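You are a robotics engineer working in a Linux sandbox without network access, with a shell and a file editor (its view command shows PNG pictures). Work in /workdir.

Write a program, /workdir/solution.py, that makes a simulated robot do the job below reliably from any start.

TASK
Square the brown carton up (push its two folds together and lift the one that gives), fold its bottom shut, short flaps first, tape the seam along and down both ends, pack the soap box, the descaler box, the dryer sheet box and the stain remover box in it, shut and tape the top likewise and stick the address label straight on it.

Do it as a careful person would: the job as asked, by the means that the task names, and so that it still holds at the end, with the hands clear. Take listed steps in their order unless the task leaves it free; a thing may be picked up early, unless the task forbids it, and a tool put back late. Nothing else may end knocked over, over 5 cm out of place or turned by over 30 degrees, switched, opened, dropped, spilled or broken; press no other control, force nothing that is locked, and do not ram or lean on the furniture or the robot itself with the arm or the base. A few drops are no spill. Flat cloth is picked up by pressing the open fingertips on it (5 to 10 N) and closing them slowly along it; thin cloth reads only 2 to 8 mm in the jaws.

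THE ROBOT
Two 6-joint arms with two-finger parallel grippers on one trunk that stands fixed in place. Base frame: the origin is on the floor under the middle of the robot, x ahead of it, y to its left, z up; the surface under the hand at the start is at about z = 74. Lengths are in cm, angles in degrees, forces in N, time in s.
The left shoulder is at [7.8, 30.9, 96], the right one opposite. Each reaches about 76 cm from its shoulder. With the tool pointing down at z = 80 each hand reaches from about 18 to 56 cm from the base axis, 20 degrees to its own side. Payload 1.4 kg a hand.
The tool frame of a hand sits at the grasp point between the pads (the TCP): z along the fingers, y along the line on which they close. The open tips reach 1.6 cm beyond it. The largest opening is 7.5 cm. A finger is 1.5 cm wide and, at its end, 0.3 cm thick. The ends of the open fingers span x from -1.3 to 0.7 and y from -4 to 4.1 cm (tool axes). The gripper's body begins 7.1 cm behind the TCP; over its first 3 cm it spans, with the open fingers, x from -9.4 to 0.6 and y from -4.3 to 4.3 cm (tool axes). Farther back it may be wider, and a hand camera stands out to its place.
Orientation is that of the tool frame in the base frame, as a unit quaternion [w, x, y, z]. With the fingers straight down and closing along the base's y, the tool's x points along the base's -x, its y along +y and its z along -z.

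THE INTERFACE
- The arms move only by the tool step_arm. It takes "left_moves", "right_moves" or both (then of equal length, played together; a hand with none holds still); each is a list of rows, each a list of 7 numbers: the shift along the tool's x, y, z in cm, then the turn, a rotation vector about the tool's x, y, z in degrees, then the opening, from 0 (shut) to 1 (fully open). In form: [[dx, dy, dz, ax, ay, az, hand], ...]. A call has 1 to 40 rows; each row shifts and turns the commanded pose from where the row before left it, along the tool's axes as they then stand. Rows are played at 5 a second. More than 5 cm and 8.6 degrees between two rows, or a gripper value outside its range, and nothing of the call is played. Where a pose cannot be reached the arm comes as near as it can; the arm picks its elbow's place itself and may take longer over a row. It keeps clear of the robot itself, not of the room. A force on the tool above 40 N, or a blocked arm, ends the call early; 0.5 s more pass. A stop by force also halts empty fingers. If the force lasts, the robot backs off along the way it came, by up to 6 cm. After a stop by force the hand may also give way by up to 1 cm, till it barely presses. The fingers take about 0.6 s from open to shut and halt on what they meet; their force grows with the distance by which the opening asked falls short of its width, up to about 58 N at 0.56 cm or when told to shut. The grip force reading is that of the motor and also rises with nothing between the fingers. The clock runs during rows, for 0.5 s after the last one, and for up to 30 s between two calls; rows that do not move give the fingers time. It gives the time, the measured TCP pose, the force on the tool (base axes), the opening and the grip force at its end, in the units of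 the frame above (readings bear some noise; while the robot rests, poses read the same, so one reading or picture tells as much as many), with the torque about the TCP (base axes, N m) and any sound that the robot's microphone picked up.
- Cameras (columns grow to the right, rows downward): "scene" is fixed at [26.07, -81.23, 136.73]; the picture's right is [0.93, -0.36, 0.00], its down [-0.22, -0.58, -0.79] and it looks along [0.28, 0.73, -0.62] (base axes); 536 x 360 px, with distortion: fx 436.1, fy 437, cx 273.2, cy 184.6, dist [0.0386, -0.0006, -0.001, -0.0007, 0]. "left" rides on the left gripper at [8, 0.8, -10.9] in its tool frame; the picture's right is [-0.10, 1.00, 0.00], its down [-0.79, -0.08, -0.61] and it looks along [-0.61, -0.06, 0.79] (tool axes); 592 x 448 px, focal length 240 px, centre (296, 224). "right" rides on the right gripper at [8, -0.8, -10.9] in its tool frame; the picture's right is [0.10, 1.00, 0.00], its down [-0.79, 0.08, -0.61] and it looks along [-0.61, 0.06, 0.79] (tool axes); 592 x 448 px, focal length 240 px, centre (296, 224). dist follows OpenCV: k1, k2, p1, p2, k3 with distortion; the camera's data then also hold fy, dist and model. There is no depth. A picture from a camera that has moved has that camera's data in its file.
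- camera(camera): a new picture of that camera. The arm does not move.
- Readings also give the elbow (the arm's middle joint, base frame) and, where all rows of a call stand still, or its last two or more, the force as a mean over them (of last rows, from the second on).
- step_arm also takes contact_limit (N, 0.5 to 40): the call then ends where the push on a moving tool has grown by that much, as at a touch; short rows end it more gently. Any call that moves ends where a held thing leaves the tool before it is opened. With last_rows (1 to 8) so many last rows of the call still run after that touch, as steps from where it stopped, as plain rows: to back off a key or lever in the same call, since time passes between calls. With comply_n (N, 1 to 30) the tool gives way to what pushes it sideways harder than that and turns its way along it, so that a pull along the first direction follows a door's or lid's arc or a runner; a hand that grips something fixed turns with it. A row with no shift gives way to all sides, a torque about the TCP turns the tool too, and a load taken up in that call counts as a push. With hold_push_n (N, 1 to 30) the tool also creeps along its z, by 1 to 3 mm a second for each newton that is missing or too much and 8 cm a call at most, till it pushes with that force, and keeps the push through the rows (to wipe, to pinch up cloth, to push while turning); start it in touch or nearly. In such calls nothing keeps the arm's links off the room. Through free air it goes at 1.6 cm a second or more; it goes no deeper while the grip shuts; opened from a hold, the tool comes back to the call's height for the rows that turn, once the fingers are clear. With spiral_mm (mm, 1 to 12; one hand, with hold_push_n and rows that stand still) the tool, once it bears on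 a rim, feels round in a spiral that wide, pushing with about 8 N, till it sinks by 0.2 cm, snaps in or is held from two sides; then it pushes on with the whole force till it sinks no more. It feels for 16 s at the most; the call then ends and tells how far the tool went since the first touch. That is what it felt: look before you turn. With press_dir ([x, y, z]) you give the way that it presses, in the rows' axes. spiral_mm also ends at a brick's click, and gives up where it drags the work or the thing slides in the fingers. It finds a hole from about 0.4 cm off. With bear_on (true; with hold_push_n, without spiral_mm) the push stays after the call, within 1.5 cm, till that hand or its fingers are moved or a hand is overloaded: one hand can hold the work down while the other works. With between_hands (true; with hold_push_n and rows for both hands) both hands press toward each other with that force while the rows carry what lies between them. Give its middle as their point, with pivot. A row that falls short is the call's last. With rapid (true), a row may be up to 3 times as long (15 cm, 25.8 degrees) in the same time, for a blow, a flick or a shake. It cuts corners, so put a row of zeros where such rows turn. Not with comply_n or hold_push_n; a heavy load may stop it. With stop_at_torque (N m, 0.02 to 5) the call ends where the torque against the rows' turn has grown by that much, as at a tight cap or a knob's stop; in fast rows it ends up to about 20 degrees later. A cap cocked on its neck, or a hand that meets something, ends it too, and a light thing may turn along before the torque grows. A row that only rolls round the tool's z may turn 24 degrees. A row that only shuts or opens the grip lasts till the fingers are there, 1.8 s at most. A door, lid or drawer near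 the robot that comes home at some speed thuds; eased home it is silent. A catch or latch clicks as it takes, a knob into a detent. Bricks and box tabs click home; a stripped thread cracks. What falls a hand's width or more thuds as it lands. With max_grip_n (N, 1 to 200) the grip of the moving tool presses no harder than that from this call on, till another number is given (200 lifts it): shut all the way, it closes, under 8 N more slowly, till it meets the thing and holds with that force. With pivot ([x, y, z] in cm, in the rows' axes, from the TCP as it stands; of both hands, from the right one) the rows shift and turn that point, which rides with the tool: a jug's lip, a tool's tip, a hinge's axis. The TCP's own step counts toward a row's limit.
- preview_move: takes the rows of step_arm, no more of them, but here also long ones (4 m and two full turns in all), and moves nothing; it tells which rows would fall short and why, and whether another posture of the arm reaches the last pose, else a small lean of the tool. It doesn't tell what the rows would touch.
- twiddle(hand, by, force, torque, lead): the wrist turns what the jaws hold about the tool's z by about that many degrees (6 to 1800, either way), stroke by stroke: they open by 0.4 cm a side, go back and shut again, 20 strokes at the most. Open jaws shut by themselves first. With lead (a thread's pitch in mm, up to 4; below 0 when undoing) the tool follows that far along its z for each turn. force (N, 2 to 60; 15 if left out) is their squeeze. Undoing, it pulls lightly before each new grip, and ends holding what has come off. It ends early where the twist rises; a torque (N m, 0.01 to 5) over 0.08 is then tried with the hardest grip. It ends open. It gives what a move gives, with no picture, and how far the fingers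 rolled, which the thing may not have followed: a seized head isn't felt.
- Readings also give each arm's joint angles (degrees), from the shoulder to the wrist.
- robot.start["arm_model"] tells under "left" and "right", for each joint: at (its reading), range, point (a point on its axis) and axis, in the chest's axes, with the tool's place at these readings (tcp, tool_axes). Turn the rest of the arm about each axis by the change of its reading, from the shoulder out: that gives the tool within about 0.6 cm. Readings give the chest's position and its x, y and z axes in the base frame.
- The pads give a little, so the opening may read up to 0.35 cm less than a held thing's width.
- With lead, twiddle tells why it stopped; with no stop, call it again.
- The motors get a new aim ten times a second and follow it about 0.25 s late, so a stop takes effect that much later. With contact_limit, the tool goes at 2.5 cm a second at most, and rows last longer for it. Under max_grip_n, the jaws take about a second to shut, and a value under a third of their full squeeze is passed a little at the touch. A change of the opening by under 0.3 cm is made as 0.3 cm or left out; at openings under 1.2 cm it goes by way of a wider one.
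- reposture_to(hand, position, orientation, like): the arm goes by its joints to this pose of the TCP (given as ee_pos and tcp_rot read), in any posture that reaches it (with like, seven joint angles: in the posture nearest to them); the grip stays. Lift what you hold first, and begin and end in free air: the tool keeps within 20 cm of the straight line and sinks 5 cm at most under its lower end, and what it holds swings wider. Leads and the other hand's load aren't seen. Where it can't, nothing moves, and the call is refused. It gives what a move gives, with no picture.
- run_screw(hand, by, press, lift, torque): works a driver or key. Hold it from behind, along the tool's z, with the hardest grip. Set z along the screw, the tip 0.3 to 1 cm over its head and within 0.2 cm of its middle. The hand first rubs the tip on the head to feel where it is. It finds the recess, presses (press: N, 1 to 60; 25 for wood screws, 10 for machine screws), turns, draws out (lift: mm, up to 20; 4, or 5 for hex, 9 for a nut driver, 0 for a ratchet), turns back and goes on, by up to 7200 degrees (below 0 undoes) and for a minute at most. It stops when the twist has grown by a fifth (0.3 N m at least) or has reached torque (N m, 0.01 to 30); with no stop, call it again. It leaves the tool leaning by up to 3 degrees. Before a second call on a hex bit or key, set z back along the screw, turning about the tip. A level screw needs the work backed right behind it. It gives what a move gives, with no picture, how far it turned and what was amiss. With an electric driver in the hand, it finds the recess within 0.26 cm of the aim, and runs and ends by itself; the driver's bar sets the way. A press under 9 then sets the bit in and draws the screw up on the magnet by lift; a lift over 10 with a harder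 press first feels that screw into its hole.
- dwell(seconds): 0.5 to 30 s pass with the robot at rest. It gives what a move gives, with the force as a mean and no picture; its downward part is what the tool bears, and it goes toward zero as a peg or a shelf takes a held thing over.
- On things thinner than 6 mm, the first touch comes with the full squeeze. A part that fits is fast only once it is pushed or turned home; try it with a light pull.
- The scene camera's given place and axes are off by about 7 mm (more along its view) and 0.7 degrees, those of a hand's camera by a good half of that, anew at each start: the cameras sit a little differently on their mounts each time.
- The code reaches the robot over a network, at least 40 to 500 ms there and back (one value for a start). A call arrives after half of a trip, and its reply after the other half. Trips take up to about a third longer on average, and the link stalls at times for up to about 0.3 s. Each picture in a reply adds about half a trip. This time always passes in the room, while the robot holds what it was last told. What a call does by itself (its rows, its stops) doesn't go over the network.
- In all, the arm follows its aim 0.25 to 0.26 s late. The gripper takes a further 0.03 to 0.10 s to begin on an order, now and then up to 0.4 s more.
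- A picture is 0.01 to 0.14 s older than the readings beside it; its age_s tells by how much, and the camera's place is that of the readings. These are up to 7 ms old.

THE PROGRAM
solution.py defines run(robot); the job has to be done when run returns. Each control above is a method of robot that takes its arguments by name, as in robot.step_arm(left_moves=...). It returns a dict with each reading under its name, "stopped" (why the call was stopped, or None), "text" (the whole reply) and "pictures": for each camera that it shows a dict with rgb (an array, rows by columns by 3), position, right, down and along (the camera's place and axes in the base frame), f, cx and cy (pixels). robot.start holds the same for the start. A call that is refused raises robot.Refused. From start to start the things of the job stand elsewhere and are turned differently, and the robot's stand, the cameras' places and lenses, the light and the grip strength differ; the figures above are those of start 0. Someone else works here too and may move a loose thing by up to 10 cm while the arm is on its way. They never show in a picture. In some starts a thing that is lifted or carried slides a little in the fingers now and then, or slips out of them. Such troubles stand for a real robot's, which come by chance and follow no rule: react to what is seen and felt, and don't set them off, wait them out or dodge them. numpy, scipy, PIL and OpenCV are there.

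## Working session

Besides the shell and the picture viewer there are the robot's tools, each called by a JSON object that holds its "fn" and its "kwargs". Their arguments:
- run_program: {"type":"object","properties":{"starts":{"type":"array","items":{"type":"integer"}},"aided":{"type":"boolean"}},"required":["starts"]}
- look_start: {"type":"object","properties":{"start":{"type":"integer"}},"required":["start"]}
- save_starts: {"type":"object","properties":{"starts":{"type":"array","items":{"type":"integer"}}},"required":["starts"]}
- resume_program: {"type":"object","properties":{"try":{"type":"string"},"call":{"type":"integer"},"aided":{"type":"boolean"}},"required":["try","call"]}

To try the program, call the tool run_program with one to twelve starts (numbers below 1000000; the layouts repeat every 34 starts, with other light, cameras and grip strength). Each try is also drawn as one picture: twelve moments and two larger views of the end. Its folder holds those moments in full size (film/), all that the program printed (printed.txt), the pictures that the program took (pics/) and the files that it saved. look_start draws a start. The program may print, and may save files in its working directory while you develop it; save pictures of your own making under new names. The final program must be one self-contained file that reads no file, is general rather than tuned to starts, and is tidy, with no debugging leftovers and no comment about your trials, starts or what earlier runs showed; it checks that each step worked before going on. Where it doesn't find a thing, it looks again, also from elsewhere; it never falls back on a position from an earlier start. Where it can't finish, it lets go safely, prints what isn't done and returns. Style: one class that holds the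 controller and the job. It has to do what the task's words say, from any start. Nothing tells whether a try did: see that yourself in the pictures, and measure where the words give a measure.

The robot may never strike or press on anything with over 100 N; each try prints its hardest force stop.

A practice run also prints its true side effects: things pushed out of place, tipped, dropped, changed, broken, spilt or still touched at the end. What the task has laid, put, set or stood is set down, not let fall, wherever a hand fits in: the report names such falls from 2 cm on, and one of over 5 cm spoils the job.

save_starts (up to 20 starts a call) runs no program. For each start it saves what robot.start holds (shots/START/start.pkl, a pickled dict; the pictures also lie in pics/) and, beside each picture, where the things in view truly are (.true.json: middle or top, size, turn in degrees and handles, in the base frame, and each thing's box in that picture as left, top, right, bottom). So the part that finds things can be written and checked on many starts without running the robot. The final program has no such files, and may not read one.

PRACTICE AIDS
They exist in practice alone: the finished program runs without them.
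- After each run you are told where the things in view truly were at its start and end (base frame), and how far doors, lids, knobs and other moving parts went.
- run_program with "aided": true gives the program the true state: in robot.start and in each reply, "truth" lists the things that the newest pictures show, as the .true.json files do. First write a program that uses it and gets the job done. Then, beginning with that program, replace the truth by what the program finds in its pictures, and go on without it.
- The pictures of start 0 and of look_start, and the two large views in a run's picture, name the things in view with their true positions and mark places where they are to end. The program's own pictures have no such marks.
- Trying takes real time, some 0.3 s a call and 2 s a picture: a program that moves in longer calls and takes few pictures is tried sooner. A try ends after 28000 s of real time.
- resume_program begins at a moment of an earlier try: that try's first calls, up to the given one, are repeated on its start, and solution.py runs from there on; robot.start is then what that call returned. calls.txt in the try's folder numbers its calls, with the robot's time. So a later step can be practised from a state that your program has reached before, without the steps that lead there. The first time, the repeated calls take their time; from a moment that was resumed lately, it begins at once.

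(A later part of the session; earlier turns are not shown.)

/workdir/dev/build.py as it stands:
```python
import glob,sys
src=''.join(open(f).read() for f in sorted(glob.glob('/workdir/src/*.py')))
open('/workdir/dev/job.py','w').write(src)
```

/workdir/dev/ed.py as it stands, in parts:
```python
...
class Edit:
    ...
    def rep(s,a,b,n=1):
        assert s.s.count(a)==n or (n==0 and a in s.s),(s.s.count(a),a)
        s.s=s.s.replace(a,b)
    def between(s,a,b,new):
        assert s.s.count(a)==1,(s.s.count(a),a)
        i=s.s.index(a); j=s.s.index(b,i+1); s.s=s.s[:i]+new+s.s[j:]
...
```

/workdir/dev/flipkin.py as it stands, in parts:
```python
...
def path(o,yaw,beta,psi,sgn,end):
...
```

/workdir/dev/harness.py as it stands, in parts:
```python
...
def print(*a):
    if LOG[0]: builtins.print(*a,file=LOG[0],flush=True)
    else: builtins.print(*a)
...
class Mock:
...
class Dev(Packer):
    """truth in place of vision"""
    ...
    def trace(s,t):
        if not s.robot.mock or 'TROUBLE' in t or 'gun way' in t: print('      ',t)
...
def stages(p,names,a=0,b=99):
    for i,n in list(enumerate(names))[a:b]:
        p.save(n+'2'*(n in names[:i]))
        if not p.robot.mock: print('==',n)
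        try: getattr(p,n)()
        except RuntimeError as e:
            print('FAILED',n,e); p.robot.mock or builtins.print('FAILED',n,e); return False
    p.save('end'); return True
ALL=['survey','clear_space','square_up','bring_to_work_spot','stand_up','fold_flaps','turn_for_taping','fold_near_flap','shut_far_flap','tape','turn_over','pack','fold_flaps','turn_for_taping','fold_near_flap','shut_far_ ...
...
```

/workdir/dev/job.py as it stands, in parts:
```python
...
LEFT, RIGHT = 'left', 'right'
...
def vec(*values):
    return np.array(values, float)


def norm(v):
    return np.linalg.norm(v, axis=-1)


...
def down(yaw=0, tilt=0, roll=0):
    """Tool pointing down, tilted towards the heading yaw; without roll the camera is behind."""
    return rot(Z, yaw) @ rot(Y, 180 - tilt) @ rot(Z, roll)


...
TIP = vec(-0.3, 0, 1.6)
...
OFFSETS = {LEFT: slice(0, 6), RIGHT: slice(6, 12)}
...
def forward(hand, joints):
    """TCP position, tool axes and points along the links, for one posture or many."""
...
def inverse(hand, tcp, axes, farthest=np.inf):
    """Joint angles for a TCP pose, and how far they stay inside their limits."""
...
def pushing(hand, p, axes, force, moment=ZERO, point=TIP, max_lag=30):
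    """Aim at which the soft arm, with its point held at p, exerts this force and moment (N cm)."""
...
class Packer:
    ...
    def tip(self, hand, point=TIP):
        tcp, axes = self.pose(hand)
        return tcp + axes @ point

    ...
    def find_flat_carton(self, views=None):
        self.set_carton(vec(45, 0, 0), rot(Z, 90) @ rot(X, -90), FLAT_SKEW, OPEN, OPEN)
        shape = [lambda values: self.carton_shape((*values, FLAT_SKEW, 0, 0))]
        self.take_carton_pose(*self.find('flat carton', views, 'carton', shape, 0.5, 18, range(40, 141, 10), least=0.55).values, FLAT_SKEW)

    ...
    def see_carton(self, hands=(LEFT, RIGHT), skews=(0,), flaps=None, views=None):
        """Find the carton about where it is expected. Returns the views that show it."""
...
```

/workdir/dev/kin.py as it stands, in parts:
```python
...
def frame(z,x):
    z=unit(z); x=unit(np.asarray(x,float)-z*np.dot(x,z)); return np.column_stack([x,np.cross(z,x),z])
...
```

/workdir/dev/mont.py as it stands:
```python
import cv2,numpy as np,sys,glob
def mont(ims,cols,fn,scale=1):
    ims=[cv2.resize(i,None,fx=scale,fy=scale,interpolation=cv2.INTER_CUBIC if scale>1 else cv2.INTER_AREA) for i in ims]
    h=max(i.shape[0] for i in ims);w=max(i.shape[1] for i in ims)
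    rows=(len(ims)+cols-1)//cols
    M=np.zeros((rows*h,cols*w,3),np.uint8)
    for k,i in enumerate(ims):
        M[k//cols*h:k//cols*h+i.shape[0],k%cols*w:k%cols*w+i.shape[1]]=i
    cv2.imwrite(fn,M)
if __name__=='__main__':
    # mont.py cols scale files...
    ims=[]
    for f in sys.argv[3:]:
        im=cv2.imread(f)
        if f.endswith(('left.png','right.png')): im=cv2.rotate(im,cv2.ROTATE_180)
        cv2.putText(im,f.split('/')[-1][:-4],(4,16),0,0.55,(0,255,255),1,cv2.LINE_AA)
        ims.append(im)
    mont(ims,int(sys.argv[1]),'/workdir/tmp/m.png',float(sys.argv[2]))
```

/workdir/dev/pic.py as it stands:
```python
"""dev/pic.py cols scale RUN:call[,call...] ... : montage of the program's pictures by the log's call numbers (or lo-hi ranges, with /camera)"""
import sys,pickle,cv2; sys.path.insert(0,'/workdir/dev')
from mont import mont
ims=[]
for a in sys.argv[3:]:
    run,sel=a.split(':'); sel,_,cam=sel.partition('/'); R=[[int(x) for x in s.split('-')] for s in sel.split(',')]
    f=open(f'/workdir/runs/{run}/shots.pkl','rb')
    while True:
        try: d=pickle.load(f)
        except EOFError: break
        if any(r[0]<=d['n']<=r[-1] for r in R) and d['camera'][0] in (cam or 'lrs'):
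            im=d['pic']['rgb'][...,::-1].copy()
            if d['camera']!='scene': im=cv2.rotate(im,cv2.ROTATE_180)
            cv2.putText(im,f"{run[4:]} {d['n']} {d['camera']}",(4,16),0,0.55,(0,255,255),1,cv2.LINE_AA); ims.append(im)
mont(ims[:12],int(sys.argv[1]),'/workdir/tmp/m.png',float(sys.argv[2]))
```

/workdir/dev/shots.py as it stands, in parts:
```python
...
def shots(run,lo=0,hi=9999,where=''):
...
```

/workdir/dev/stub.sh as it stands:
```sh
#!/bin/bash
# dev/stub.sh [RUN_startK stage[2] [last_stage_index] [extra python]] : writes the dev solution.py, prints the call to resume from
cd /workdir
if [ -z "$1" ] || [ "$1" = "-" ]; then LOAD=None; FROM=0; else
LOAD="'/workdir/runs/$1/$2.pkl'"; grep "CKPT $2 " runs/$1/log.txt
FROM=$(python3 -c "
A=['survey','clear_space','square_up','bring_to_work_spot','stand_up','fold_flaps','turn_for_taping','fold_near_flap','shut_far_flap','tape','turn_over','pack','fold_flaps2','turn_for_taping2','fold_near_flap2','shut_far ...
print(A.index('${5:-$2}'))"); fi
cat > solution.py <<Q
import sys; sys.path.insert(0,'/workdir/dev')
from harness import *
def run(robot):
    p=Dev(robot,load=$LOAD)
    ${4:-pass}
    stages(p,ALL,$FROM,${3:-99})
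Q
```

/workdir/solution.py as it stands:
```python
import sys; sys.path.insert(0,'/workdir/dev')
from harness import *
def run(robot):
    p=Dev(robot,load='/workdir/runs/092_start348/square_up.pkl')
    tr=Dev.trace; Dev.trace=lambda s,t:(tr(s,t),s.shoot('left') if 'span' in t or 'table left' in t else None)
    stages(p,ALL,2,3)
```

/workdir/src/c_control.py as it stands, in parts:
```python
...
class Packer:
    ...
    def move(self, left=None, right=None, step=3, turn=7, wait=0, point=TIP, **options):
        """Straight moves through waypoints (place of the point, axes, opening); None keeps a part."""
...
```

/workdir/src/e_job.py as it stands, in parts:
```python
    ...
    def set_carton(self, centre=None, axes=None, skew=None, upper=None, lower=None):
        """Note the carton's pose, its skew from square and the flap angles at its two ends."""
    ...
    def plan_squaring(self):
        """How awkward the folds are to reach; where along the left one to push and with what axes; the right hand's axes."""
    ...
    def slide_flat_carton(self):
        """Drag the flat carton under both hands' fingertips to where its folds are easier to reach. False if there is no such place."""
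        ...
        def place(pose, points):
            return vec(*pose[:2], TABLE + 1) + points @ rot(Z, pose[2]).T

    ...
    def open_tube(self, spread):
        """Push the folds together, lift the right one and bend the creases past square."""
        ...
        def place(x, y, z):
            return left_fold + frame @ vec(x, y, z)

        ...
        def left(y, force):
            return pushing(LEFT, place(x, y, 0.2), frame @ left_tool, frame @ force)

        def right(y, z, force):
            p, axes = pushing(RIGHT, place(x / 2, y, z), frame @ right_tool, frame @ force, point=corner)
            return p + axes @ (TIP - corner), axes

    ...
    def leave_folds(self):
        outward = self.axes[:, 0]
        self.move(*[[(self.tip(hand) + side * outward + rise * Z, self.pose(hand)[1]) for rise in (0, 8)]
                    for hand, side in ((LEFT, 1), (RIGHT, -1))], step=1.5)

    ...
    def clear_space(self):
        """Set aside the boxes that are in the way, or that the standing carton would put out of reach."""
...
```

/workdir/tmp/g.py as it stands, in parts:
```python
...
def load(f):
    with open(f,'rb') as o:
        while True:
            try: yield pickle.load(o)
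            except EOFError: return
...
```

{"fn": "resume_program", "kwargs": {"try": "092_start348", "call": 10, "aided": true}}

```text
start 348: the program ran to its end; ended at 139 s after 83 calls; force stops 0; side effects: none; picture: runs/094_start348/film.png
truly, at the start (base frame, cm): brown carton middle [42.9, -8.9, 74.2], turned -62.0 degrees; soap box middle [52.6, 30.6, 75.6], turned 129.0 degrees; brown carton inside top [39.0, -11.0, 81.8], turned -62.0 degrees; descaler box middle [39.1, 27.6, 76.1], turned -132.0 degrees; dryer sheet box middle [44.2, 13.9, 75.8], turned -144.0 degrees; stain remover box middle [62.4, -6.6, 75.8], turned 93.0 degrees; address label middle [66.0, 19.9, 81.5], turned -112.0 degrees; brown carton left bottom flap middle [34.0, -10.3, 74.8], turned to 0.0 degrees (shut 90.0, open 0.0); brown carton front bottom flap middle [35.1, -13.1, 74.2], turned to 0.0 degrees (shut 90.0, open 0.0); brown carton left wall middle [41.5, -6.3, 74.8], turned to 2.0 degrees (shut 90.0, open 0.0); brown carton left top flap middle [49.0, -2.3, 74.8], turned to 0.0 degrees (shut 90.0, open 0.0); pump housing middle [42.5, 51.0, 77.2], turned -90.0 degrees; brown carton front top flap middle [50.8, -4.8, 74.2], turned to 0.0 degrees (shut 90.0, open 0.0); brown carton back bottom flap middle [42.1, -26.4, 75.1], turned to 0.0 degrees (shut 90.0, open 0.0); brown carton back wall middle [50.0, -22.2, 75.1], turned to 178.0 degrees (shut 90.0, open 0.0); brown carton back top flap middle [57.8, -18.0, 75.1], turned to 0.0 degrees (shut 90.0, open 0.0)
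truly, at the end (base frame, cm): brown carton middle [36.9, 0.9, 74.2], turned -70.0 degrees; soap box middle [52.6, 30.6, 75.6], turned 129.0 degrees; descaler box middle [39.1, 27.6, 76.1], turned -132.0 degrees; dryer sheet box middle [51.7, 19.7, 75.8], turned 152.0 degrees; stain remover box middle [62.4, -6.6, 75.8], turned 93.0 degrees; address label middle [66.0, 19.9, 81.5], turned -112.0 degrees; brown carton right bottom flap middle [32.6, -12.4, 81.8], turned to -0.0 degrees (shut 90.0, open 0.0); brown carton back bottom flap middle [28.8, -2.8, 89.5], turned to 0.1 degrees (shut 90.0, open 0.0); brown carton left bottom flap middle [25.4, 7.8, 81.9], turned to -0.0 degrees (shut 90.0, open 0.0); brown carton left wall middle [33.4, 10.6, 81.9], turned to 87.3 degrees (shut 90.0, open 0.0); brown carton right wall middle [40.6, -9.5, 81.9], turned to 87.3 degrees (shut 90.0, open 0.0); brown carton back wall middle [37.1, 0.2, 89.5], turned to 92.7 degrees (shut 90.0, open 0.0); brown carton left top flap middle [41.4, 13.4, 81.9], turned to 1.1 degrees (shut 90.0, open 0.0); brown carton back top flap middle [45.5, 3.3, 89.5], turned to 0.1 degrees (shut 90.0, open 0.0); brown carton right top flap middle [48.6, -6.6, 81.8], turned to -0.0 degrees (shut 90.0, open 0.0); brown carton front bottom flap middle [28.5, -2.1, 74.2], turned to 0.2 degrees (shut 90.0, open 0.0)
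truly, parts that move: brown carton left bottom flap turns from 90 (shut) to 0 (open) degrees: 0 at the start, 0 to 0 on the way, -0 at the end; brown carton front bottom flap turns from 90 (shut) to 0 (open) degrees: 0 at the start, 0 to 0.2 on the way, 0.2 at the end; brown carton left wall turns from 90 (shut) to 0 (open) degrees: 2 at the start, 2 to 135 on the way, 87.3 at the end; brown carton left top flap turns from 90 (shut) to 0 (open) degrees: 0 at the start, 0 to 1.8 on the way, 1.1 at the end; brown carton front top flap turns from 90 (shut) to 0 (open) degrees: 0 at the start, 0 to 0 on the way, 0 at the end; brown carton back bottom flap turns from 90 (shut) to 0 (open) degrees: 0 at the start, 0 to 0.1 on the way, 0.1 at the end; brown carton back wall turns from 90 (shut) to 0 (open) degrees: 178 at the start, 45 to 178 on the way, 92.7 at the end; brown carton back top flap turns from 90 (shut) to 0 (open) degrees: 0 at the start, 0 to 0.1 on the way, 0.1 at the end
```

```bash
cd /workdir && cat runs/094_start348/log.txt | sed 's/  */ /g' | cut -c1-220 | grep -v 'look_round' | head -60; python dev/pic.py 3 1 094:15-24/left
```

```text
CKPT square_up call 10
== square_up
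#11 travel:618/open_tube:1120/square_up:1044 R[ 55.6 -33.7 79.9] e0.5 F6 g1.44 C[ 46.5 -15.6 74.7] y118 uz-0 w-0 sk88 
#12 travel:618/open_tube:1121/square_up:1044 L[36.7 1.3 80.2] e0.5 F2 g0.00 C[ 46.5 -15.6 74.7] y118 uz-0 w-0 sk88 
 saw folds True [ 0.5 -0.8 -0.5] q0.90 offsets [-0.1 -1. 0.4 -3.3 2.1 -0.5 -0.5 0.8 -1. 2.5 1.3 -1. ]
#16 open_tube:1129/square_up:1044 L[36.6 0.4 74.5] e3.8 F10 g0.00 R[ 55.6 -34.5 74.8] e3.1 F8 g1.40 C[ 46.4 -15.5 74.6] y118 uz1 w0 sk88 
 table left 0.31 lag 2.80
 table right 0.04 lag 2.78
#18 open_tube:1132/square_up:1044 L[37.3 -1.3 75. ] e4.5 F13 g0.00 R[ 54.6 -32.5 74.6] e6.4 F9 g1.36 C[ 46.4 -15.5 74.6] y118 uz1 w0 sk88 
 span 34.8
#20 open_tube:1142/square_up:1044 L[36.8 -1.1 74.6] e14.4 F1 g0.00 R[ 55.8 -33.5 74.7] e14.7 F3 g1.44 C[ 46.5 -15.7 74.6] y119 uz1 w0 sk88 {'stopped': 'stopped in row 13 (right hand): the arm was blocked (hand on somethi
#21 reposture left moved 0.1 dt 0.8 
#22 reposture right moved 0.1 dt 0.8 
 span 36.5
#24 leave_folds:1165/open_tube:1145/square_up:1044 L[36.3 -0.2 82.5] e0.2 F2 g0.00 R[ 56.1 -34.3 82.2] e0.5 F1 g1.44 C[ 46.5 -15.7 74.6] y119 uz1 w0 sk88 
#35 travel:618/open_tube:1120/square_up:1044 R[ 56.1 -34.7 79.8] e0.2 F8 g0.97 C[ 46.5 -15.8 74.7] y119 uz-0 w-0 sk88 
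#36 travel:618/open_tube:1121/square_up:1044 L[36.8 -0.3 80.2] e0.4 F1 g0.00 C[ 46.5 -15.8 74.7] y119 uz-0 w-0 sk88 
 saw folds True [ 0.5 -0.8 -0.6] q0.88 offsets [-0.2 -0.5 0.1 -3.3 2.1 -0.4 -0.5 0.7 -0.8 2.4 1.4 -0.9]
#40 open_tube:1129/square_up:1044 L[36.4 0.1 74.3] e3.6 F8 g0.00 R[ 55.9 -35.1 74.5] e2.8 F7 g0.97 C[ 46.5 -15.7 74.6] y119 uz1 w0 sk88 
 table left 0.10 lag 2.59
 table right -0.17 lag 2.59
#42 open_tube:1132/square_up:1044 L[37.5 -1.9 75.1] e4.2 F13 g0.00 R[ 54.7 -32.7 74.7] e6.6 F13 g0.94 C[ 46.6 -15.9 74.6] y119 uz1 w0 sk88 
 span 34.6
#44 open_tube:1142/square_up:1044 L[44. -9.6 84.9] e0.3 F1 g0.00 R[ 46.1 -22.4 77.1] e0.3 F3 g0.97 C[40.7 -6.3 74.6] y111 uz0 w-0 sk88 
 span 14.4
#46 leave_folds:1165/open_tube:1145/square_up:1044 L[43.5 -8.6 92.5] e0.4 F2 g0.00 R[ 46.3 -23.1 84.8] e0.5 F1 g0.97 C[40.7 -6.3 74.6] y111 uz0 w0 sk88 !!right margin 3 [ -7.2 62.6 51.6 85.4 -49.5 -31.2] 
#57 travel:618/park:2027/fetch:1950/clear_space:1945/square_up:1 R[ 22.1 -55. 99.2] e0.3 F3 g7.49 C[40.7 -6.3 73.6] y111 uz6 w-0 sk88 
#58 travel:618/take_box:1850/move_box:1879/fetch:1952/clear_spac L[45.1 14. 85.6] e0.3 F4 g7.49 C[40.7 -6.3 74.7] y111 uz-0 w-0 sk88 
 saw dryer sheet box moved [ -0.3 2.4 -17.4] err [ 0.7 -0.8 -1.9] q0.91
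#61 travel:618/take_box:1852/move_box:1879/fetch:1952/clear_spac L[45.1 15.9 82.5] e0.1 F3 g7.49 C[40.7 -6.3 74.7] y111 uz-0 w-1 sk88 
#62 reach:521/take_box:1853/move_box:1879/fetch:1952/clear_space L[45.2 15.9 79. ] e0.3 F1 g7.49 C[40.7 -6.3 74.7] y111 uz-0 w-1 sk88 
#63 reach:521/take_box:1853/move_box:1879/fetch:1952/clear_space L[45.2 15.8 75.9] e0.3 F1 g7.49 C[40.7 -6.3 74.7] y111 uz-0 w-1 sk88 
#64 grip:531/take_box:1854/move_box:1879/fetch:1952/clear_space: L[45. 15.8 75.7] e0.2 F1 g5.03 C[40.7 -6.3 74.7] y111 uz-0 w-1 sk88 
#65 take_box:1855/move_box:1879/fetch:1952/clear_space:1945/squa L[44.6 16. 81.9] e0.7 F3 g5.03 C[40.7 -6.3 74.7] y111 uz-0 w-1 sk88 
#66 travel:618/set_down:1895/move_box:1891/fetch:1952/clear_spac L[53. 18.7 82.9] e0.5 F5 g5.03 C[40.8 -6.3 74.8] y111 uz-0 w-1 sk88 
#67 reach:521/set_down:1896/move_box:1891/fetch:1952/clear_space L[53.2 18.9 76. ] e0.3 F0 g5.03 C[40.8 -6.3 74.8] y111 uz-0 w-1 sk88 
#68 let_go:1875/set_down:1897/move_box:1891/fetch:1952/clear_spa L[53.1 18.9 76. ] e0.4 F2 g7.25 C[40.8 -6.3 74.8] y111 uz-0 w-1 sk88 
#69 set_down:1898/move_box:1891/fetch:1952/clear_space:1945/squa L[53.1 19. 84.3] e0.7 F1 g7.25 C[40.8 -6.3 74.8] y111 uz-0 w-1 sk88 
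 moved drye l [44.9 13.5] -> [53. 19.] 37 c0.8
#70 travel:618/open_tube:1120/square_up:1044 R[ 47.6 -26.8 79.4] e0.1 F1 g1.87 C[40.7 -6.3 74.7] y111 uz-0 w-1 sk88 
#71 travel:618/open_tube:1121/square_up:1044 L[33.1 10.9 80.2] e0.3 F2 g2.92 C[40.7 -6.3 74.7] y111 uz-0 w-1 sk88 
 saw folds True [ 0.4 -0.8 -0.8] q0.87 offsets [-0.3 -0.4 0. -3.3 2.2 -0.4 -0.7 0.5 -0.8 2.4 1.3 -1. ]
#75 open_tube:1129/square_up:1044 L[33. 11. 74.2] e2.2 F8 g0.00 R[ 47.6 -27.1 74.4] e1.9 F8 g1.83 C[40.7 -6.3 74.6] y111 uz1 w-0 sk88 
 table left 0.05 lag 1.61
 table right -0.06 lag 1.83
#77 open_tube:1132/square_up:1044 L[33.5 9.2 74.5] e3.6 F11 g0.00 R[ 46.7 -24.3 74.6] e4.6 F10 g1.79 C[40.6 -6.2 74.6] y111 uz1 w-0 sk88 
 span 34.9
#79 open_tube:1142/square_up:1044 L[33.6 8.9 74.6] e11.1 F26 g0.00 R[ 46.5 -23.7 74.9] e12.8 F26 g1.68 C[40.6 -6.2 74.7] y111 uz1 w-0 sk87 
 span 33.9
#81 open_tube:1142/square_up:1044 L[33.6 8.9 74.6] e11.1 F25 g0.00 R[ 46.5 -23.4 76.9] e12.7 F25 g1.68 C[40.6 -6.1 75.7] y111 uz1 w-0 sk80 
 span 33.8
#83 open_tube:1142/square_up:1044 L[33.5 9.2 74.4] e5.3 F15 g0.00 R[ 46.1 -22. 82.1] e6.6 F14 g1.79 C[40.2 -5.1 78.3] y111 uz1 w0 sk58 
 span 33.5
#85 open_tube:1148/square_up:1044 L[33.4 9.4 74.3] e0.7 F7 g0.00 R[39.3 -5.7 86.7] e1.9 F5 g1.83 C[36.7 1.3 81.5] y108 uz5 w0 sk-40 
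#86 open_tube:1151/square_up:1044 L[28.7 22.5 85.6] e0.4 F1 g0.00 C[35.9 3.1 80.7] y109 uz-0 w-0 sk-33 
#87 open_tube:1152/square_up:1044 R[38.1 -0.7 84.6] e2.5 F8 g1.87 C[35.2 5.7 79.6] y110 uz-0 w0 sk-45 
#88 open_tube:1153/square_up:1044 R[ 45.1 -20.2 89.9] e0.4 F1 g1.87 C[37. 0.6 81.9] y110 uz0 w-0 sk3 
#89 travel:618/go_and_look:693/look_at_carton:829/see_carton:835 L[ 27. 18.5 100.7] e0.4 F1 g7.49 C[37. 0.6 81.9] y110 uz0 w-0 sk3 
#90 travel:618/go_and_look:693/look_at_carton:829/see_carton:835 R[ 31.2 -21. 101. ] e0.2 F2 g7.49 C[37. 0.6 81.9] y110 uz0 w-0 sk3 
 saw carton: moved [-1.4 0.3 0.2] err [ 0.4 -0.7 -0. ] yaw -1.4 skew -0.8 flaps [ 1.2 -0.1] q0.82Traceback (most recent call last):
  File "/workdir/dev/pic.py", line 7, in <module>
    f=open(f'/workdir/runs/{run}/shots.pkl','rb')
FileNotFoundError: [Errno 2] No such file or directory: '/workdir/runs/094/shots.pkl'
```

View /workdir/tmp/m.png

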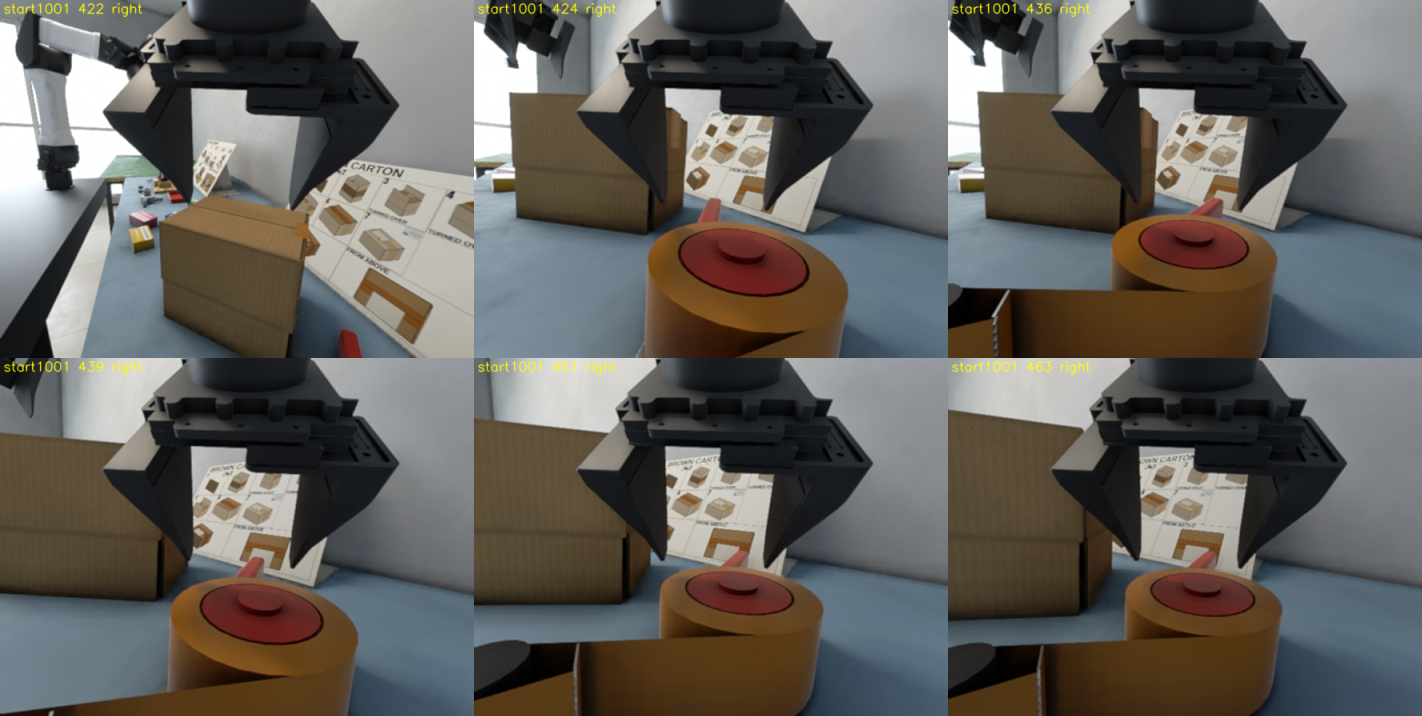

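```bash
cd /workdir && cat dev/pic.py; python - <<'E'
import pickle,cv2,numpy as np
f=open('/workdir/runs/094_start348/shots.pkl','rb'); ims=[]
while True:
    try: s=pickle.load(f)
    except EOFError: break
    if s['camera']=='left' and s['n'] in (17,19,41,43,76,78):
        im=np.ascontiguousarray(s['pic']['rgb'][:,:,::-1]); c=cv2.resize(im[150:290,190:370],None,fx=3.2,fy=3.2,interpolation=cv2.INTER_CUBIC)
        c=np.clip(255*(c/255.)**0.6,0,255).astype(np.uint8)
        cv2.putText(c,str(s['n']),(5,20),0,0.7,(0,255,255),2); ims.append(c); print(s['n'],s['reading']['left_force'])
cv2.imwrite('/workdir/tmp/m.png',np.vstack([np.hstack(ims[0::2]),np.hstack(ims[1::2])]))
E
```

```text
"""dev/pic.py cols scale RUN:call[,call...] ... : montage of the program's pictures by the log's call numbers (or lo-hi ranges, with /camera)"""
import sys,pickle,cv2; sys.path.insert(0,'/workdir/dev')
from mont import mont
ims=[]
for a in sys.argv[3:]:
    run,sel=a.split(':'); sel,_,cam=sel.partition('/'); R=[[int(x) for x in s.split('-')] for s in sel.split(',')]
    f=open(f'/workdir/runs/{run}/shots.pkl','rb')
    while True:
        try: d=pickle.load(f)
        except EOFError: break
        if any(r[0]<=d['n']<=r[-1] for r in R) and d['camera'][0] in (cam or 'lrs'):
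            im=d['pic']['rgb'][...,::-1].copy()
            if d['camera']!='scene': im=cv2.rotate(im,cv2.ROTATE_180)
            cv2.putText(im,f"{run[4:]} {d['n']} {d['camera']}",(4,16),0,0.55,(0,255,255),1,cv2.LINE_AA); ims.append(im)
mont(ims[:12],int(sys.argv[1]),'/workdir/tmp/m.png',float(sys.argv[2]))
17 [-2.3, 3.4, 9.4]
19 [-6.2, 9.4, 6.6]
41 [-1.1, 0.6, 7.8]
43 [-5.1, 10.2, 6.0]
76 [-0.1, 2.0, 7.8]
78 [-4.5, 9.0, 4.5]
```

View /workdir/tmp/m.png

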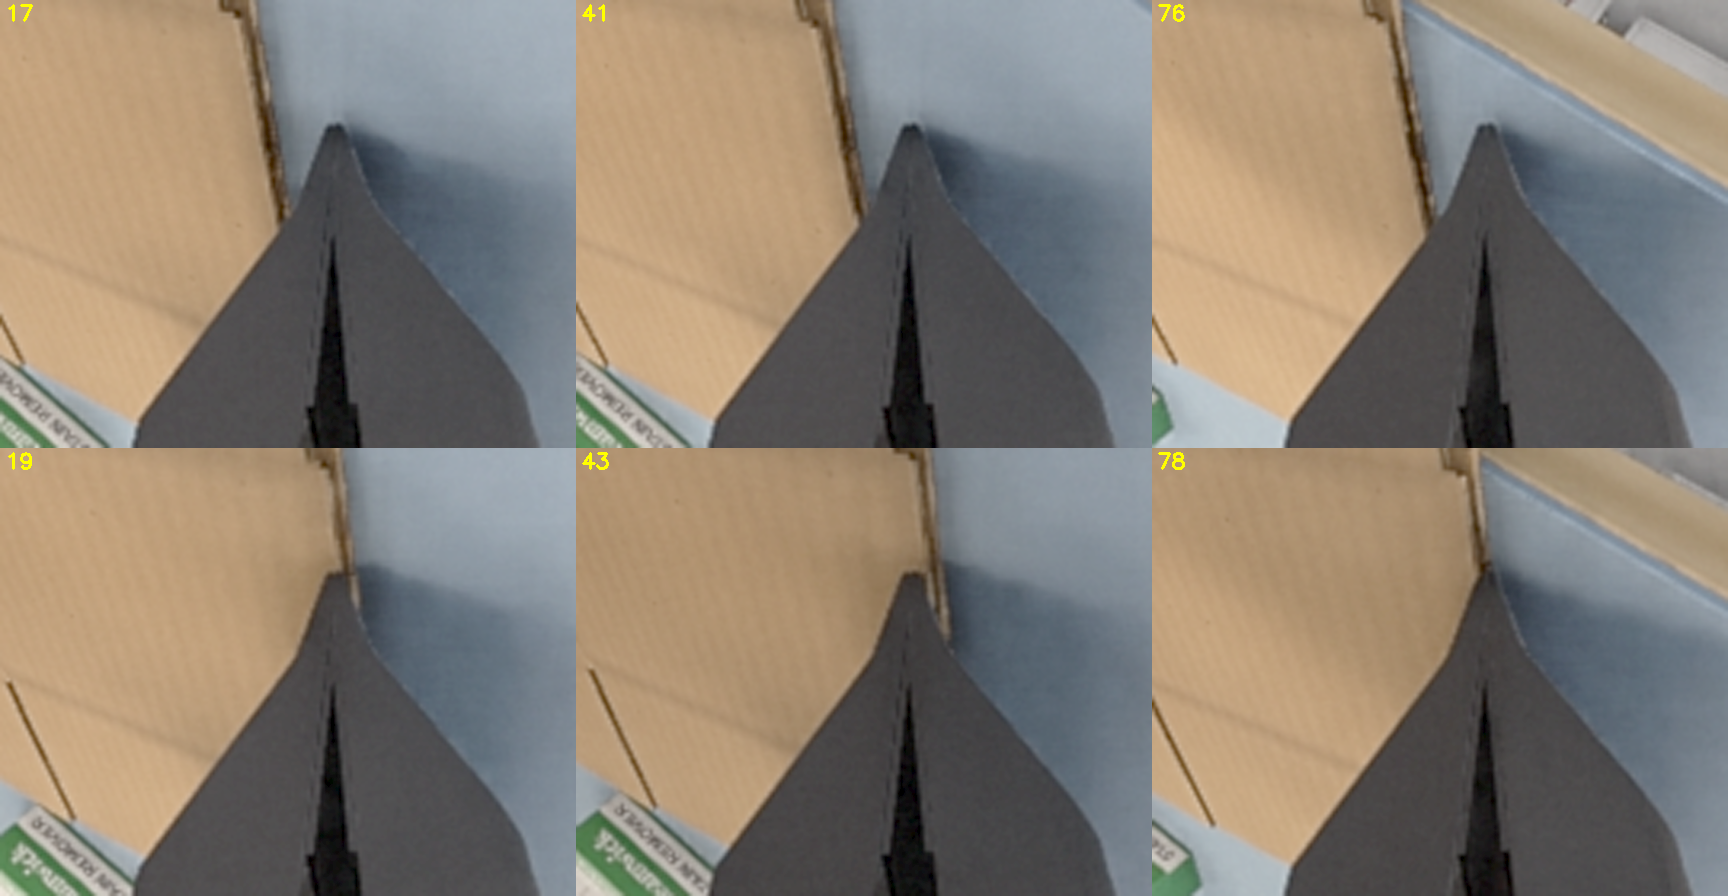

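```bash
cd /workdir && cat > tmp/sq3.py <<'E'
import sys,pickle,glob; sys.path.insert(0,'/workdir/dev')
from harness import *
for d in sorted(sum((glob.glob(f'/workdir/runs/{r}_start*') for r in sys.argv[1:]),[])):
    if not os.path.exists(d+'/log.pkl'): continue
    T=[(int(l.split()[0][1:]),l.split()[1].split('/')[0]) for l in open(d+'/log.txt') if re.match(r'#\d+ +open_tube',l)]
    if not T: continue
    L={}
    with open(d+'/log.pkl','rb') as f:
        while True:
            try: n,cmd,em,r=pickle.load(f)
            except EOFError: break
            L[n]=(cmd,r,em)
            if n>T[-1][0]: break
    first=T[0][1]; o=d.split('/')[-1]
    for i,(n,w) in enumerate(T):
        if w!=first: continue
        em=L[T[i+1][0]][2]; zs=[]
        for m,_ in T[i:i+4]:
            r=L[m][1]; h=LEFT
            w,x,y,z=r[h+'_tcp_rot']; R=Rotation.from_quat([x,y,z,w]).as_matrix(); p=vec(*r[h+'_ee_pos'])
            q=inverse(h,p,R)[0]; (p0,p1),(r0,r1),_=forward(h,[q,q+em[OFFSETS[h]]]); P,A=p+p1-p0,r1@r0.T@R
            zs.append(((P+A@TIP)[2]-74,np.degrees(np.arcsin(abs(A[2,1]))),r['left_force'][2]))
        o+=' | '+' '.join(f'{z-zs[0][0]:.2f}/{t:.0f}/{f:.0f}' for z,t,f in zs)
    print(o)
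E
python tmp/sq3.py 085 086 090 092 094
```

```text
086_start21 | 0.00/34/6 0.34/36/5 0.58/37/-0 0.58/37/2
086_start25 | 0.00/34/5 0.36/35/6 0.62/36/4 0.62/36/5
086_start27 | 0.00/27/5 0.27/29/3 0.55/29/4 0.55/29/3
086_start3 | 0.00/28/6 0.21/28/4 0.38/29/4 0.38/29/4
086_start34 | 0.00/34/6 0.26/35/4 0.51/36/2 0.51/36/4
086_start6 | 0.00/34/4 0.16/35/3 0.32/36/5 0.32/36/4
090_start1001 | 0.00/35/6 0.44/36/6 0.75/36/6 0.75/36/4
092_start341 | 0.00/34/6 0.29/35/6 0.55/36/6 0.55/36/5
092_start342 | 0.00/34/7 0.14/34/6 0.23/35/6 0.22/35/6
092_start345 | 0.00/33/6 0.39/35/4 0.58/36/5 0.58/36/4
092_start348 | 0.00/35/11 0.80/37/4 0.97/37/5 0.96/37/7
092_start350 | 0.00/35/6 0.30/35/5 0.55/36/4 0.55/36/4
092_start351 | 0.00/27/6 0.28/28/5 0.49/29/-0 0.48/29/4
092_start353 | 0.00/34/6 0.23/35/4 0.38/36/5 0.38/36/5
092_start364 | 0.00/35/7 0.18/34/9 0.37/35/5 0.37/35/6
092_start366 | 0.00/34/6 0.32/35/5 0.55/36/4 0.55/36/4
092_start367 | 0.00/27/5 0.25/28/5 0.47/29/3 0.46/29/4
092_start368 | 0.00/28/6 0.21/28/5 0.46/29/6 0.46/29/4
092_start369 | 0.00/34/6 0.20/35/4 0.14/35/5 -0.01/34/8 | 0.00/34/8 0.38/36/4 0.16/35/-1 0.02/34/6 | 0.00/34/6 0.36/36/4 0.13/35/5 -0.02/34/8 | 0.00/34/8 0.21/35/4 0.18/35/2 -0.00/35/6 | 0.00/35/6 0.37/36/6 0.17/35/5 -0.01/34/6 | 0.00/34/6 0.75/36/6 2.76/42/-1
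094_start348 | 0.00/34/9 0.73/36/7 0.35/34/0 -0.00/35/8 | 0.00/35/8 0.86/37/6 10.63/60/-0 -0.02/34/8 | 0.00/34/8 0.25/36/4 0.40/37/5 0.39/37/4
```

```bash
cd /workdir && cp -r src src_092 && cat > tmp/e1.py <<'E'
import sys; sys.path.insert(0,'/workdir/dev')
from ed import Edit
with Edit('e_job') as e:
    e.rep('''        for spread in (1.45, 1.0, 1.9, 0.6, 1.45, 2.3):
            for attempt in range(3):
                if self.plan_squaring()[0] < 8 + 4 * attempt or not self.slide_flat_carton():
                    break
                self.clear_space()
            if self.open_tube(spread):
                return
            self.find_flat_carton()
''','''        for failed, (spread, squeeze) in enumerate(((1.45, 27), (1.45, 27), (1.0, 20), (1.9, 27), (0.6, 24), (1.45, 18), (2.3, 24))):
            for slid in range(3):
                if self.plan_squaring()[0] < 8 + 4 * slid - 3 * failed or not self.slide_flat_carton():
                    break
                self.clear_space()
            if self.open_tube(spread, squeeze):
                return
            self.find_flat_carton()
''')
    e.rep('''        options = [(0.1 * abs(x) + 0.04 * abs(tilt - 35) + 0.05 * abs(ahead), (x, rot(X, -tilt) @ down(0, ahead)))
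                   for x in (0, -1.5, 1.5, -3, 3) for tilt in (35, 28, 42) for ahead in (0, 10, -10)]
''','''        options = [(0.1 * abs(x) + 0.15 * abs(tilt - 29) + 0.05 * abs(ahead), (x, rot(X, -tilt) @ down(0, ahead)))
                   for x in (0, -1.5, 1.5, -3, 3) for tilt in (29, 25, 34) for ahead in (0, 10, -10)]
''')
    e.rep('''        return left[0] + right[0], left[1], right[1]
''','''        if right[1] is None:
            return np.inf, None, None
        p = fold + frame @ vec(x, -36, 1)
        softness = norm(pushing(RIGHT, p, frame @ right[1], frame[:, 1])[0] - p)  # a soft posture cannot push hard
        return left[0] + right[0] + 100 * max(0, softness - 0.63), left[1], right[1]
''')
    e.rep("def open_tube(self, spread):","def open_tube(self, spread, squeeze):")
    e.rep("        if cost > 30:\n","        if cost > 40:\n")
    e.between('''        self.move([left(0, -2 * Y - 5 * Z), left(0, -10 * Y - 4 * Z)],''','''        steps = [(45, 8), (60, 4)''','''        floor = self.tip(LEFT)[2]
        self.move([left(0, -3 * Y - 7 * Z), left(0, -10 * Y - 7 * Z)],
                  [right(-35.8, seam, 2 * Y - 4 * Z), right(-35.4, seam, 10 * Y - 3 * Z)], step=0.6, wait=2)
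        start, contact = frame.T @ (self.tip(LEFT) - left_fold), frame.T @ (self.tip(RIGHT, corner) - left_fold)

        def arc(angle, force, radius=15):
            p = contact + vec(0, 15 - radius * cos(angle), radius * sin(angle) - 15 * sin(2))
            return p[1], p[2], force * (start - p) * vec(0, 1, 1) / norm(start - p)

        def lift(*steps):
            """Go through these angles with these forces. The distance of the tips then, 0 after a stop."""
            moved = self.move([left(start[1], -0.85 * force * Y - 7 * Z) for _, force in steps], [right(*arc(*s)) for s in steps], step=1, wait=2)
            self.trace(f'span {norm(self.tip(RIGHT, corner) - self.tip(LEFT)):.1f}')
            return moved * norm(self.tip(RIGHT, corner) - self.tip(LEFT))

        # Tips that ride up or come too close have slipped; tips that stay apart lift a carton that is still flat.
        self.trace(f'span {norm(contact - start):.1f} rise {self.tip(LEFT)[2] - floor:.2f}')
        if (self.tip(LEFT)[2] > floor + 0.6 or norm(contact - start) < 33.3 or lift((2, squeeze)) < 32
                or (span := lift((6, squeeze), (12, squeeze))) < 31.5):
            return self.leave_folds()
        if not 30.5 < (opened := lift((20, 0.8 * squeeze), (32, 0.55 * squeeze))) < span + 0.15:
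            if opened > span:
                lift((15, 12), (2, 8))
            return self.leave_folds()
''')
    e.rep('''        self.move(right=[right(*arc(a, 0, radius)) for a, radius in ((130, 14.5), (118, 14.8), (106, 15.2), (94, 16), (78, 17.5), (55, 19))], step=1.5)
        self.set_carton(place(0, -11, HALF_SHORT), skew=6)
        self.see_carton(skews=(0, -12, 12, 24))
        return True
''','''        self.move(right=[right(*arc(a, 0, radius)) for a, radius in ((130, 14.5), (118, 14.8), (106, 15.2), (94, 16), (78, 17.5), (55, 19))], step=1.5)
        self.set_carton(place(0, -11, HALF_SHORT), skew=6)
        with suppress(RuntimeError):
            self.see_carton(skews=(0, -12, 12, 24))
            return True
        return False
''')
    e.rep('''    def leave_folds(self):
        outward''','''    def leave_folds(self):
        outward''')
E
python tmp/e1.py; cat dev/ed.py; sed -n '/def open_tube/,/def bring_to_work_spot/p' src/e_job.py | sed -n 25,75p
```

```text
"""tiny edit helper: with Edit('e_job') as e: e.rep(a,b); e.between(a,b,new)"""
class Edit:
    def __init__(s,name): s.f=name if '/' in name else f'/workdir/src/{name}.py'; s.s=open(s.f).read()
    def __enter__(s): return s
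    def rep(s,a,b,n=1):
        assert s.s.count(a)==n or (n==0 and a in s.s),(s.s.count(a),a)
        s.s=s.s.replace(a,b)
    def between(s,a,b,new):
        assert s.s.count(a)==1,(s.s.count(a),a)
        i=s.s.index(a); j=s.s.index(b,i+1); s.s=s.s[:i]+new+s.s[j:]
    def __exit__(s,t,*a):
        if t is None:
            open(s.f,'w').write(s.s); exec(open('/workdir/dev/build.py').read(),{})
        if not self.glance(LEFT, RIGHT):
            return False
        self.set_carton(skew=FLAT_SKEW)
        frame, left_fold = self.fold_frame()
        if norm(left_fold - planned) > 3:
            return False
        self.move([left(1.5, Z), left(1.5, -6 * Z)], [right(-37.7, seam + 1, ZERO), right(-37.7, seam, -6 * Z)], step=1, wait=1)
        self.feel_table(LEFT)
        self.feel_table(RIGHT)
        self.move([left(0, -2 * Y - 5 * Z), left(0, -10 * Y - 4 * Z)],
                  [right(-35.8, seam, 2 * Y - 4 * Z), right(-35.4, seam, 10 * Y - 3 * Z)], step=0.6, wait=2)
        start, contact = frame.T @ (self.tip(LEFT) - left_fold), frame.T @ (self.tip(RIGHT, corner) - left_fold)

        def arc(angle, force, radius=15):
            p = contact + vec(0, 15 - radius * cos(angle), radius * sin(angle) - 15 * sin(2))
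            return p[1], p[2], force * (start - p) * vec(0, 1, 1) / norm(start - p)

        # Each stage: the angles with their forces, and the distance of the tips below which one has slipped.
        for steps, least in (([], 33.3), ([(2, 27)], 32), ([(6, 27), (12, 27)], 31.5), ([(20, 22), (32, 15)], 30.5)):
            moved = not steps or self.move([left(start[1], (2 - force) * Y - 4 * Z) for _, force in steps], [right(*arc(*s)) for s in steps], step=1, wait=2)
            self.trace(f'span {norm(self.tip(RIGHT, corner) - self.tip(LEFT)):.1f}')
            if not moved or norm(self.tip(RIGHT, corner) - self.tip(LEFT)) < least:
                self.leave_folds()
                return False
        steps = [(45, 8), (60, 4), (75, 2), (90, 1), (105, 1), (118, 1)]
        self.move([left(start[1], -force * Y - 3 * Z) for _, force in steps], [right(*arc(a, f, 14.5)) for a, f in steps], step=1.2, wait=1)
        aside = self.choose(LEFT, [(0.1 * back, place(x - back, 14, 12)) for back in (0, 4, 8, 12, 16)],
                          lambda p: [(p, frame @ left_tool, 0)], ('carton', 'arm'))
        self.move(left=[(place(x, 5, 6), frame @ left_tool), (aside, None)])
        self.move(right=[right(*arc(a, 0, 14)[:2], -3 * Z) for a in (126, 134, 140)], step=1, wait=10)
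        self.move(right=[right(*arc(a, 0, radius)) for a, radius in ((130, 14.5), (118, 14.8), (106, 15.2), (94, 16), (78, 17.5), (55, 19))], step=1.5)
        self.set_carton(place(0, -11, HALF_SHORT), skew=6)
        self.see_carton(skews=(0, -12, 12, 24))
        return True

    def fold_frame(self):
        """Axes of the flat carton, y towards its left fold, and the middle of that fold."""
        frame = rot(Z, heading(self.axes[:, 0]) - 90)
        return frame, vec(*self.centre[:2], TABLE) + sum(CREASES) * frame[:, 1]

    def leave_folds(self):
        outward = self.axes[:, 0]
        self.move(*[[(self.tip(hand) + side * outward + rise * Z, self.pose(hand)[1]) for rise in (0, 8)]
                    for hand, side in ((LEFT, 1), (RIGHT, -1))], step=1.5)

    def bring_to_work_spot(self):Traceback (most recent call last):
  File "/workdir/tmp/e1.py", line 34, in <module>
    e.rep("        if cost > 30:\n","        if cost > 40:\n")
    ~~~~~^^^^^^^^^^^^^^^^^^^^^^^^^^^^^^^^^^^^^^^^^^^^^^^^^^^^^
  File "/workdir/dev/ed.py", line 6, in rep
    assert s.s.count(a)==n or (n==0 and a in s.s),(s.s.count(a),a)
           ^^^^^^^^^^^^^^^^^^^^^^^^^^^^^^^^^^^^^^
AssertionError: (2, '        if cost > 30:\n')
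```

```bash
cd /workdir && python - <<'E'
s=open('tmp/e1.py').read()
s=s.replace('''e.rep("        if cost > 30:\\n","        if cost > 40:\\n")''','''e.rep("        if cost > 30:\\n            raise RuntimeError('the folds","        if cost > 45:\\n            raise RuntimeError('the folds")''')
a=s.index("        if (self.tip(LEFT)[2] > floor"); b=s.index("''')",a)
s=s[:a]+'''        touching = self.tip(LEFT)[2] < floor + 0.6 and norm(contact - start) > 33.3
        pressed = touching and lift((2, squeeze)) > 32 and lift((6, squeeze), (12, squeeze))
        lifted = pressed > 31.5 and lift((20, 0.8 * squeeze), (32, 0.55 * squeeze))
        if not 30.5 < lifted < pressed + 0.15:
            if lifted > 30.5:
                lift((15, 12), (2, 8))
            self.leave_folds()
            return False
'''+s[b:]
open('tmp/e1.py','w').write(s)
E
python tmp/e1.py && cat > tmp/sq4.py <<'E'
import sys,pickle,glob; sys.path.insert(0,'/workdir/dev')
from harness import *
for n in map(int,sys.argv[1:]):
    print('---',n); p=Dev(Mock(n)); stages(p,ALL,0,2); c=p.plan_squaring(); print('  cost %.1f'%c[0]); stages(p,ALL,2,3)
E
export OMP_NUM_THREADS=1 OPENBLAS_NUM_THREADS=1; (python tmp/sq4.py $(seq 0 16) > tmp/a.txt 2>&1 &  python tmp/sq4.py $(seq 17 33) > tmp/b.txt 2>&1; wait); cat tmp/a.txt tmp/b.txt | grep -v 'moved\|chose\|!!' | sed 's/  */ /g; s/spot.*flat/flat/' | tr '\n' ' ' | sed 's/--- /\n/g'
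```

```text
0  edge 30 flat [ 52.2 -27.4 74.5] 90  cost 6.9 
1  edge 25 flat [ 37.9 -32.1 74.5] 76  cost 0.4 
2  edge 30 flat [ 47.5 -11.1 74.5] 70  cost 0.7 
3  edge 25 flat [42.4 -9. 74.5] 90  cost 0.1 
4  edge 25 flat [ 41.3 -15.9 74.5] 70  cost 0.2 
5  edge 30 flat [ 43.5 -26.8 74.5] 94  cost 2.5 
6  edge 25 flat [48.3 -9.3 74.5] 76  cost 48.8  slid True [48.3 -9.3 76.2] -> [42.3 -9.3 90. ] cost now 0.3  
7  edge 20 flat [ 37.4 -19. 74.5] 90  cost 0.1 
8  edge 30 flat [ 46.5 -15.6 74.5] 118  cost 11.8  slid True [ 46.5 -15.6 118. ] -> [ 46.5 -15.6 90. ] cost now 0.0  
9  edge 35 flat [ 48.7 -18.9 74.5] 112  cost 12.4  slid True [ 48.7 -18.9 112.4] -> [ 48.7 -15.9 101.2] cost now 1.7  
10  edge 25 flat [ 39.3 -29.8 74.5] 79  cost 0.2 
11  edge 30 flat [ 44. -25.9 74.5] 95  cost 2.4 
12  edge 35 flat [ 52.4 -29. 74.5] 90  cost 7.5 
13  edge 30 flat [ 47.4 -14. 74.5] 90  cost 0.2 
14  edge 30 flat [ 49. -22.4 74.5] 105  cost 12.4  slid True [ 49. -22.4 105.5] -> [ 46. -19.4 90. ] cost now 0.2  
15  edge 20 flat [ 42.9 -23.9 74.5] 112  cost 15.0  slid True [ 42.9 -23.9 112.5] -> [ 39.9 -23.9 90. ] cost now 0.2  
16  edge 25 flat [ 41.1 -13.4 74.5] 63  cost 0.5 
17  edge 30 flat [ 45.1 -21.9 74.5] 96  cost 1.8 
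18  edge 30 flat [ 43.6 -12. 74.5] 100  cost 0.2 
19  edge 35 flat [ 52.4 -24. 74.5] 90  cost 5.4 
20  edge 25 flat [ 42. -32.3 74.5] 82  cost 0.7 
21  edge 25 flat [ 45.6 -22.9 74.5] 98  cost 2.2 
22  edge 35 flat [ 50.2 -22.1 74.5] 93  cost 1.7 
23  edge 20 flat [ 37.4 -29. 74.5] 90  cost 0.2 
24  edge 25 flat [ 41.1 -10.3 74.5] 100  cost 1.4 
25  edge 25 flat [ 36. -24.1 74.5] 103  cost 0.5 
26  edge 25 flat [ 42.4 -24. 74.5] 90  cost 0.2 
27  edge 30 flat [ 48.7 -29.6 74.5] 122  cost inf  slid True [ 48.7 -29.6 122.3] -> [ 45.7 -26.6 90. ] cost now 1.1  
28  edge 35 flat [ 45.4 -19. 74.5] 97  cost 0.8 
29  edge 30 flat [ 50.1 -17.8 74.5] 118  cost 20.0  slid True [ 50.1 -17.8 118.3] -> [ 44.1 -20.8 90. ] cost now 0.0  
30  edge 30 flat [ 50.2 -24.6 74.5] 97  cost 7.4 
31  edge 20 flat [ 31. -19.3 74.5] 91  cost 0.0 
32  edge 30 flat [ 47.4 -19. 74.5] 90  cost 0.6 
33  edge 20 flat [ 36.6 -21.9 74.5] 78  cost 0.0 
```

```bash
cd /workdir && python - <<'E'
import sys; sys.path.insert(0,'/workdir/dev')
from ed import Edit
with Edit('e_job') as e: e.rep("< 8 + 4 * slid - 3 * failed","< 5 + 5 * slid - 2 * failed")
E
dev/stub.sh - x 3; python3 -c "print([(n,n%34) for n in (348,369,383,388,389,374,386,404,393,379,385,405)])"
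```

```text
[(348, 8), (369, 29), (383, 9), (388, 14), (389, 15), (374, 0), (386, 12), (404, 30), (393, 19), (379, 5), (385, 11), (405, 31)]
```

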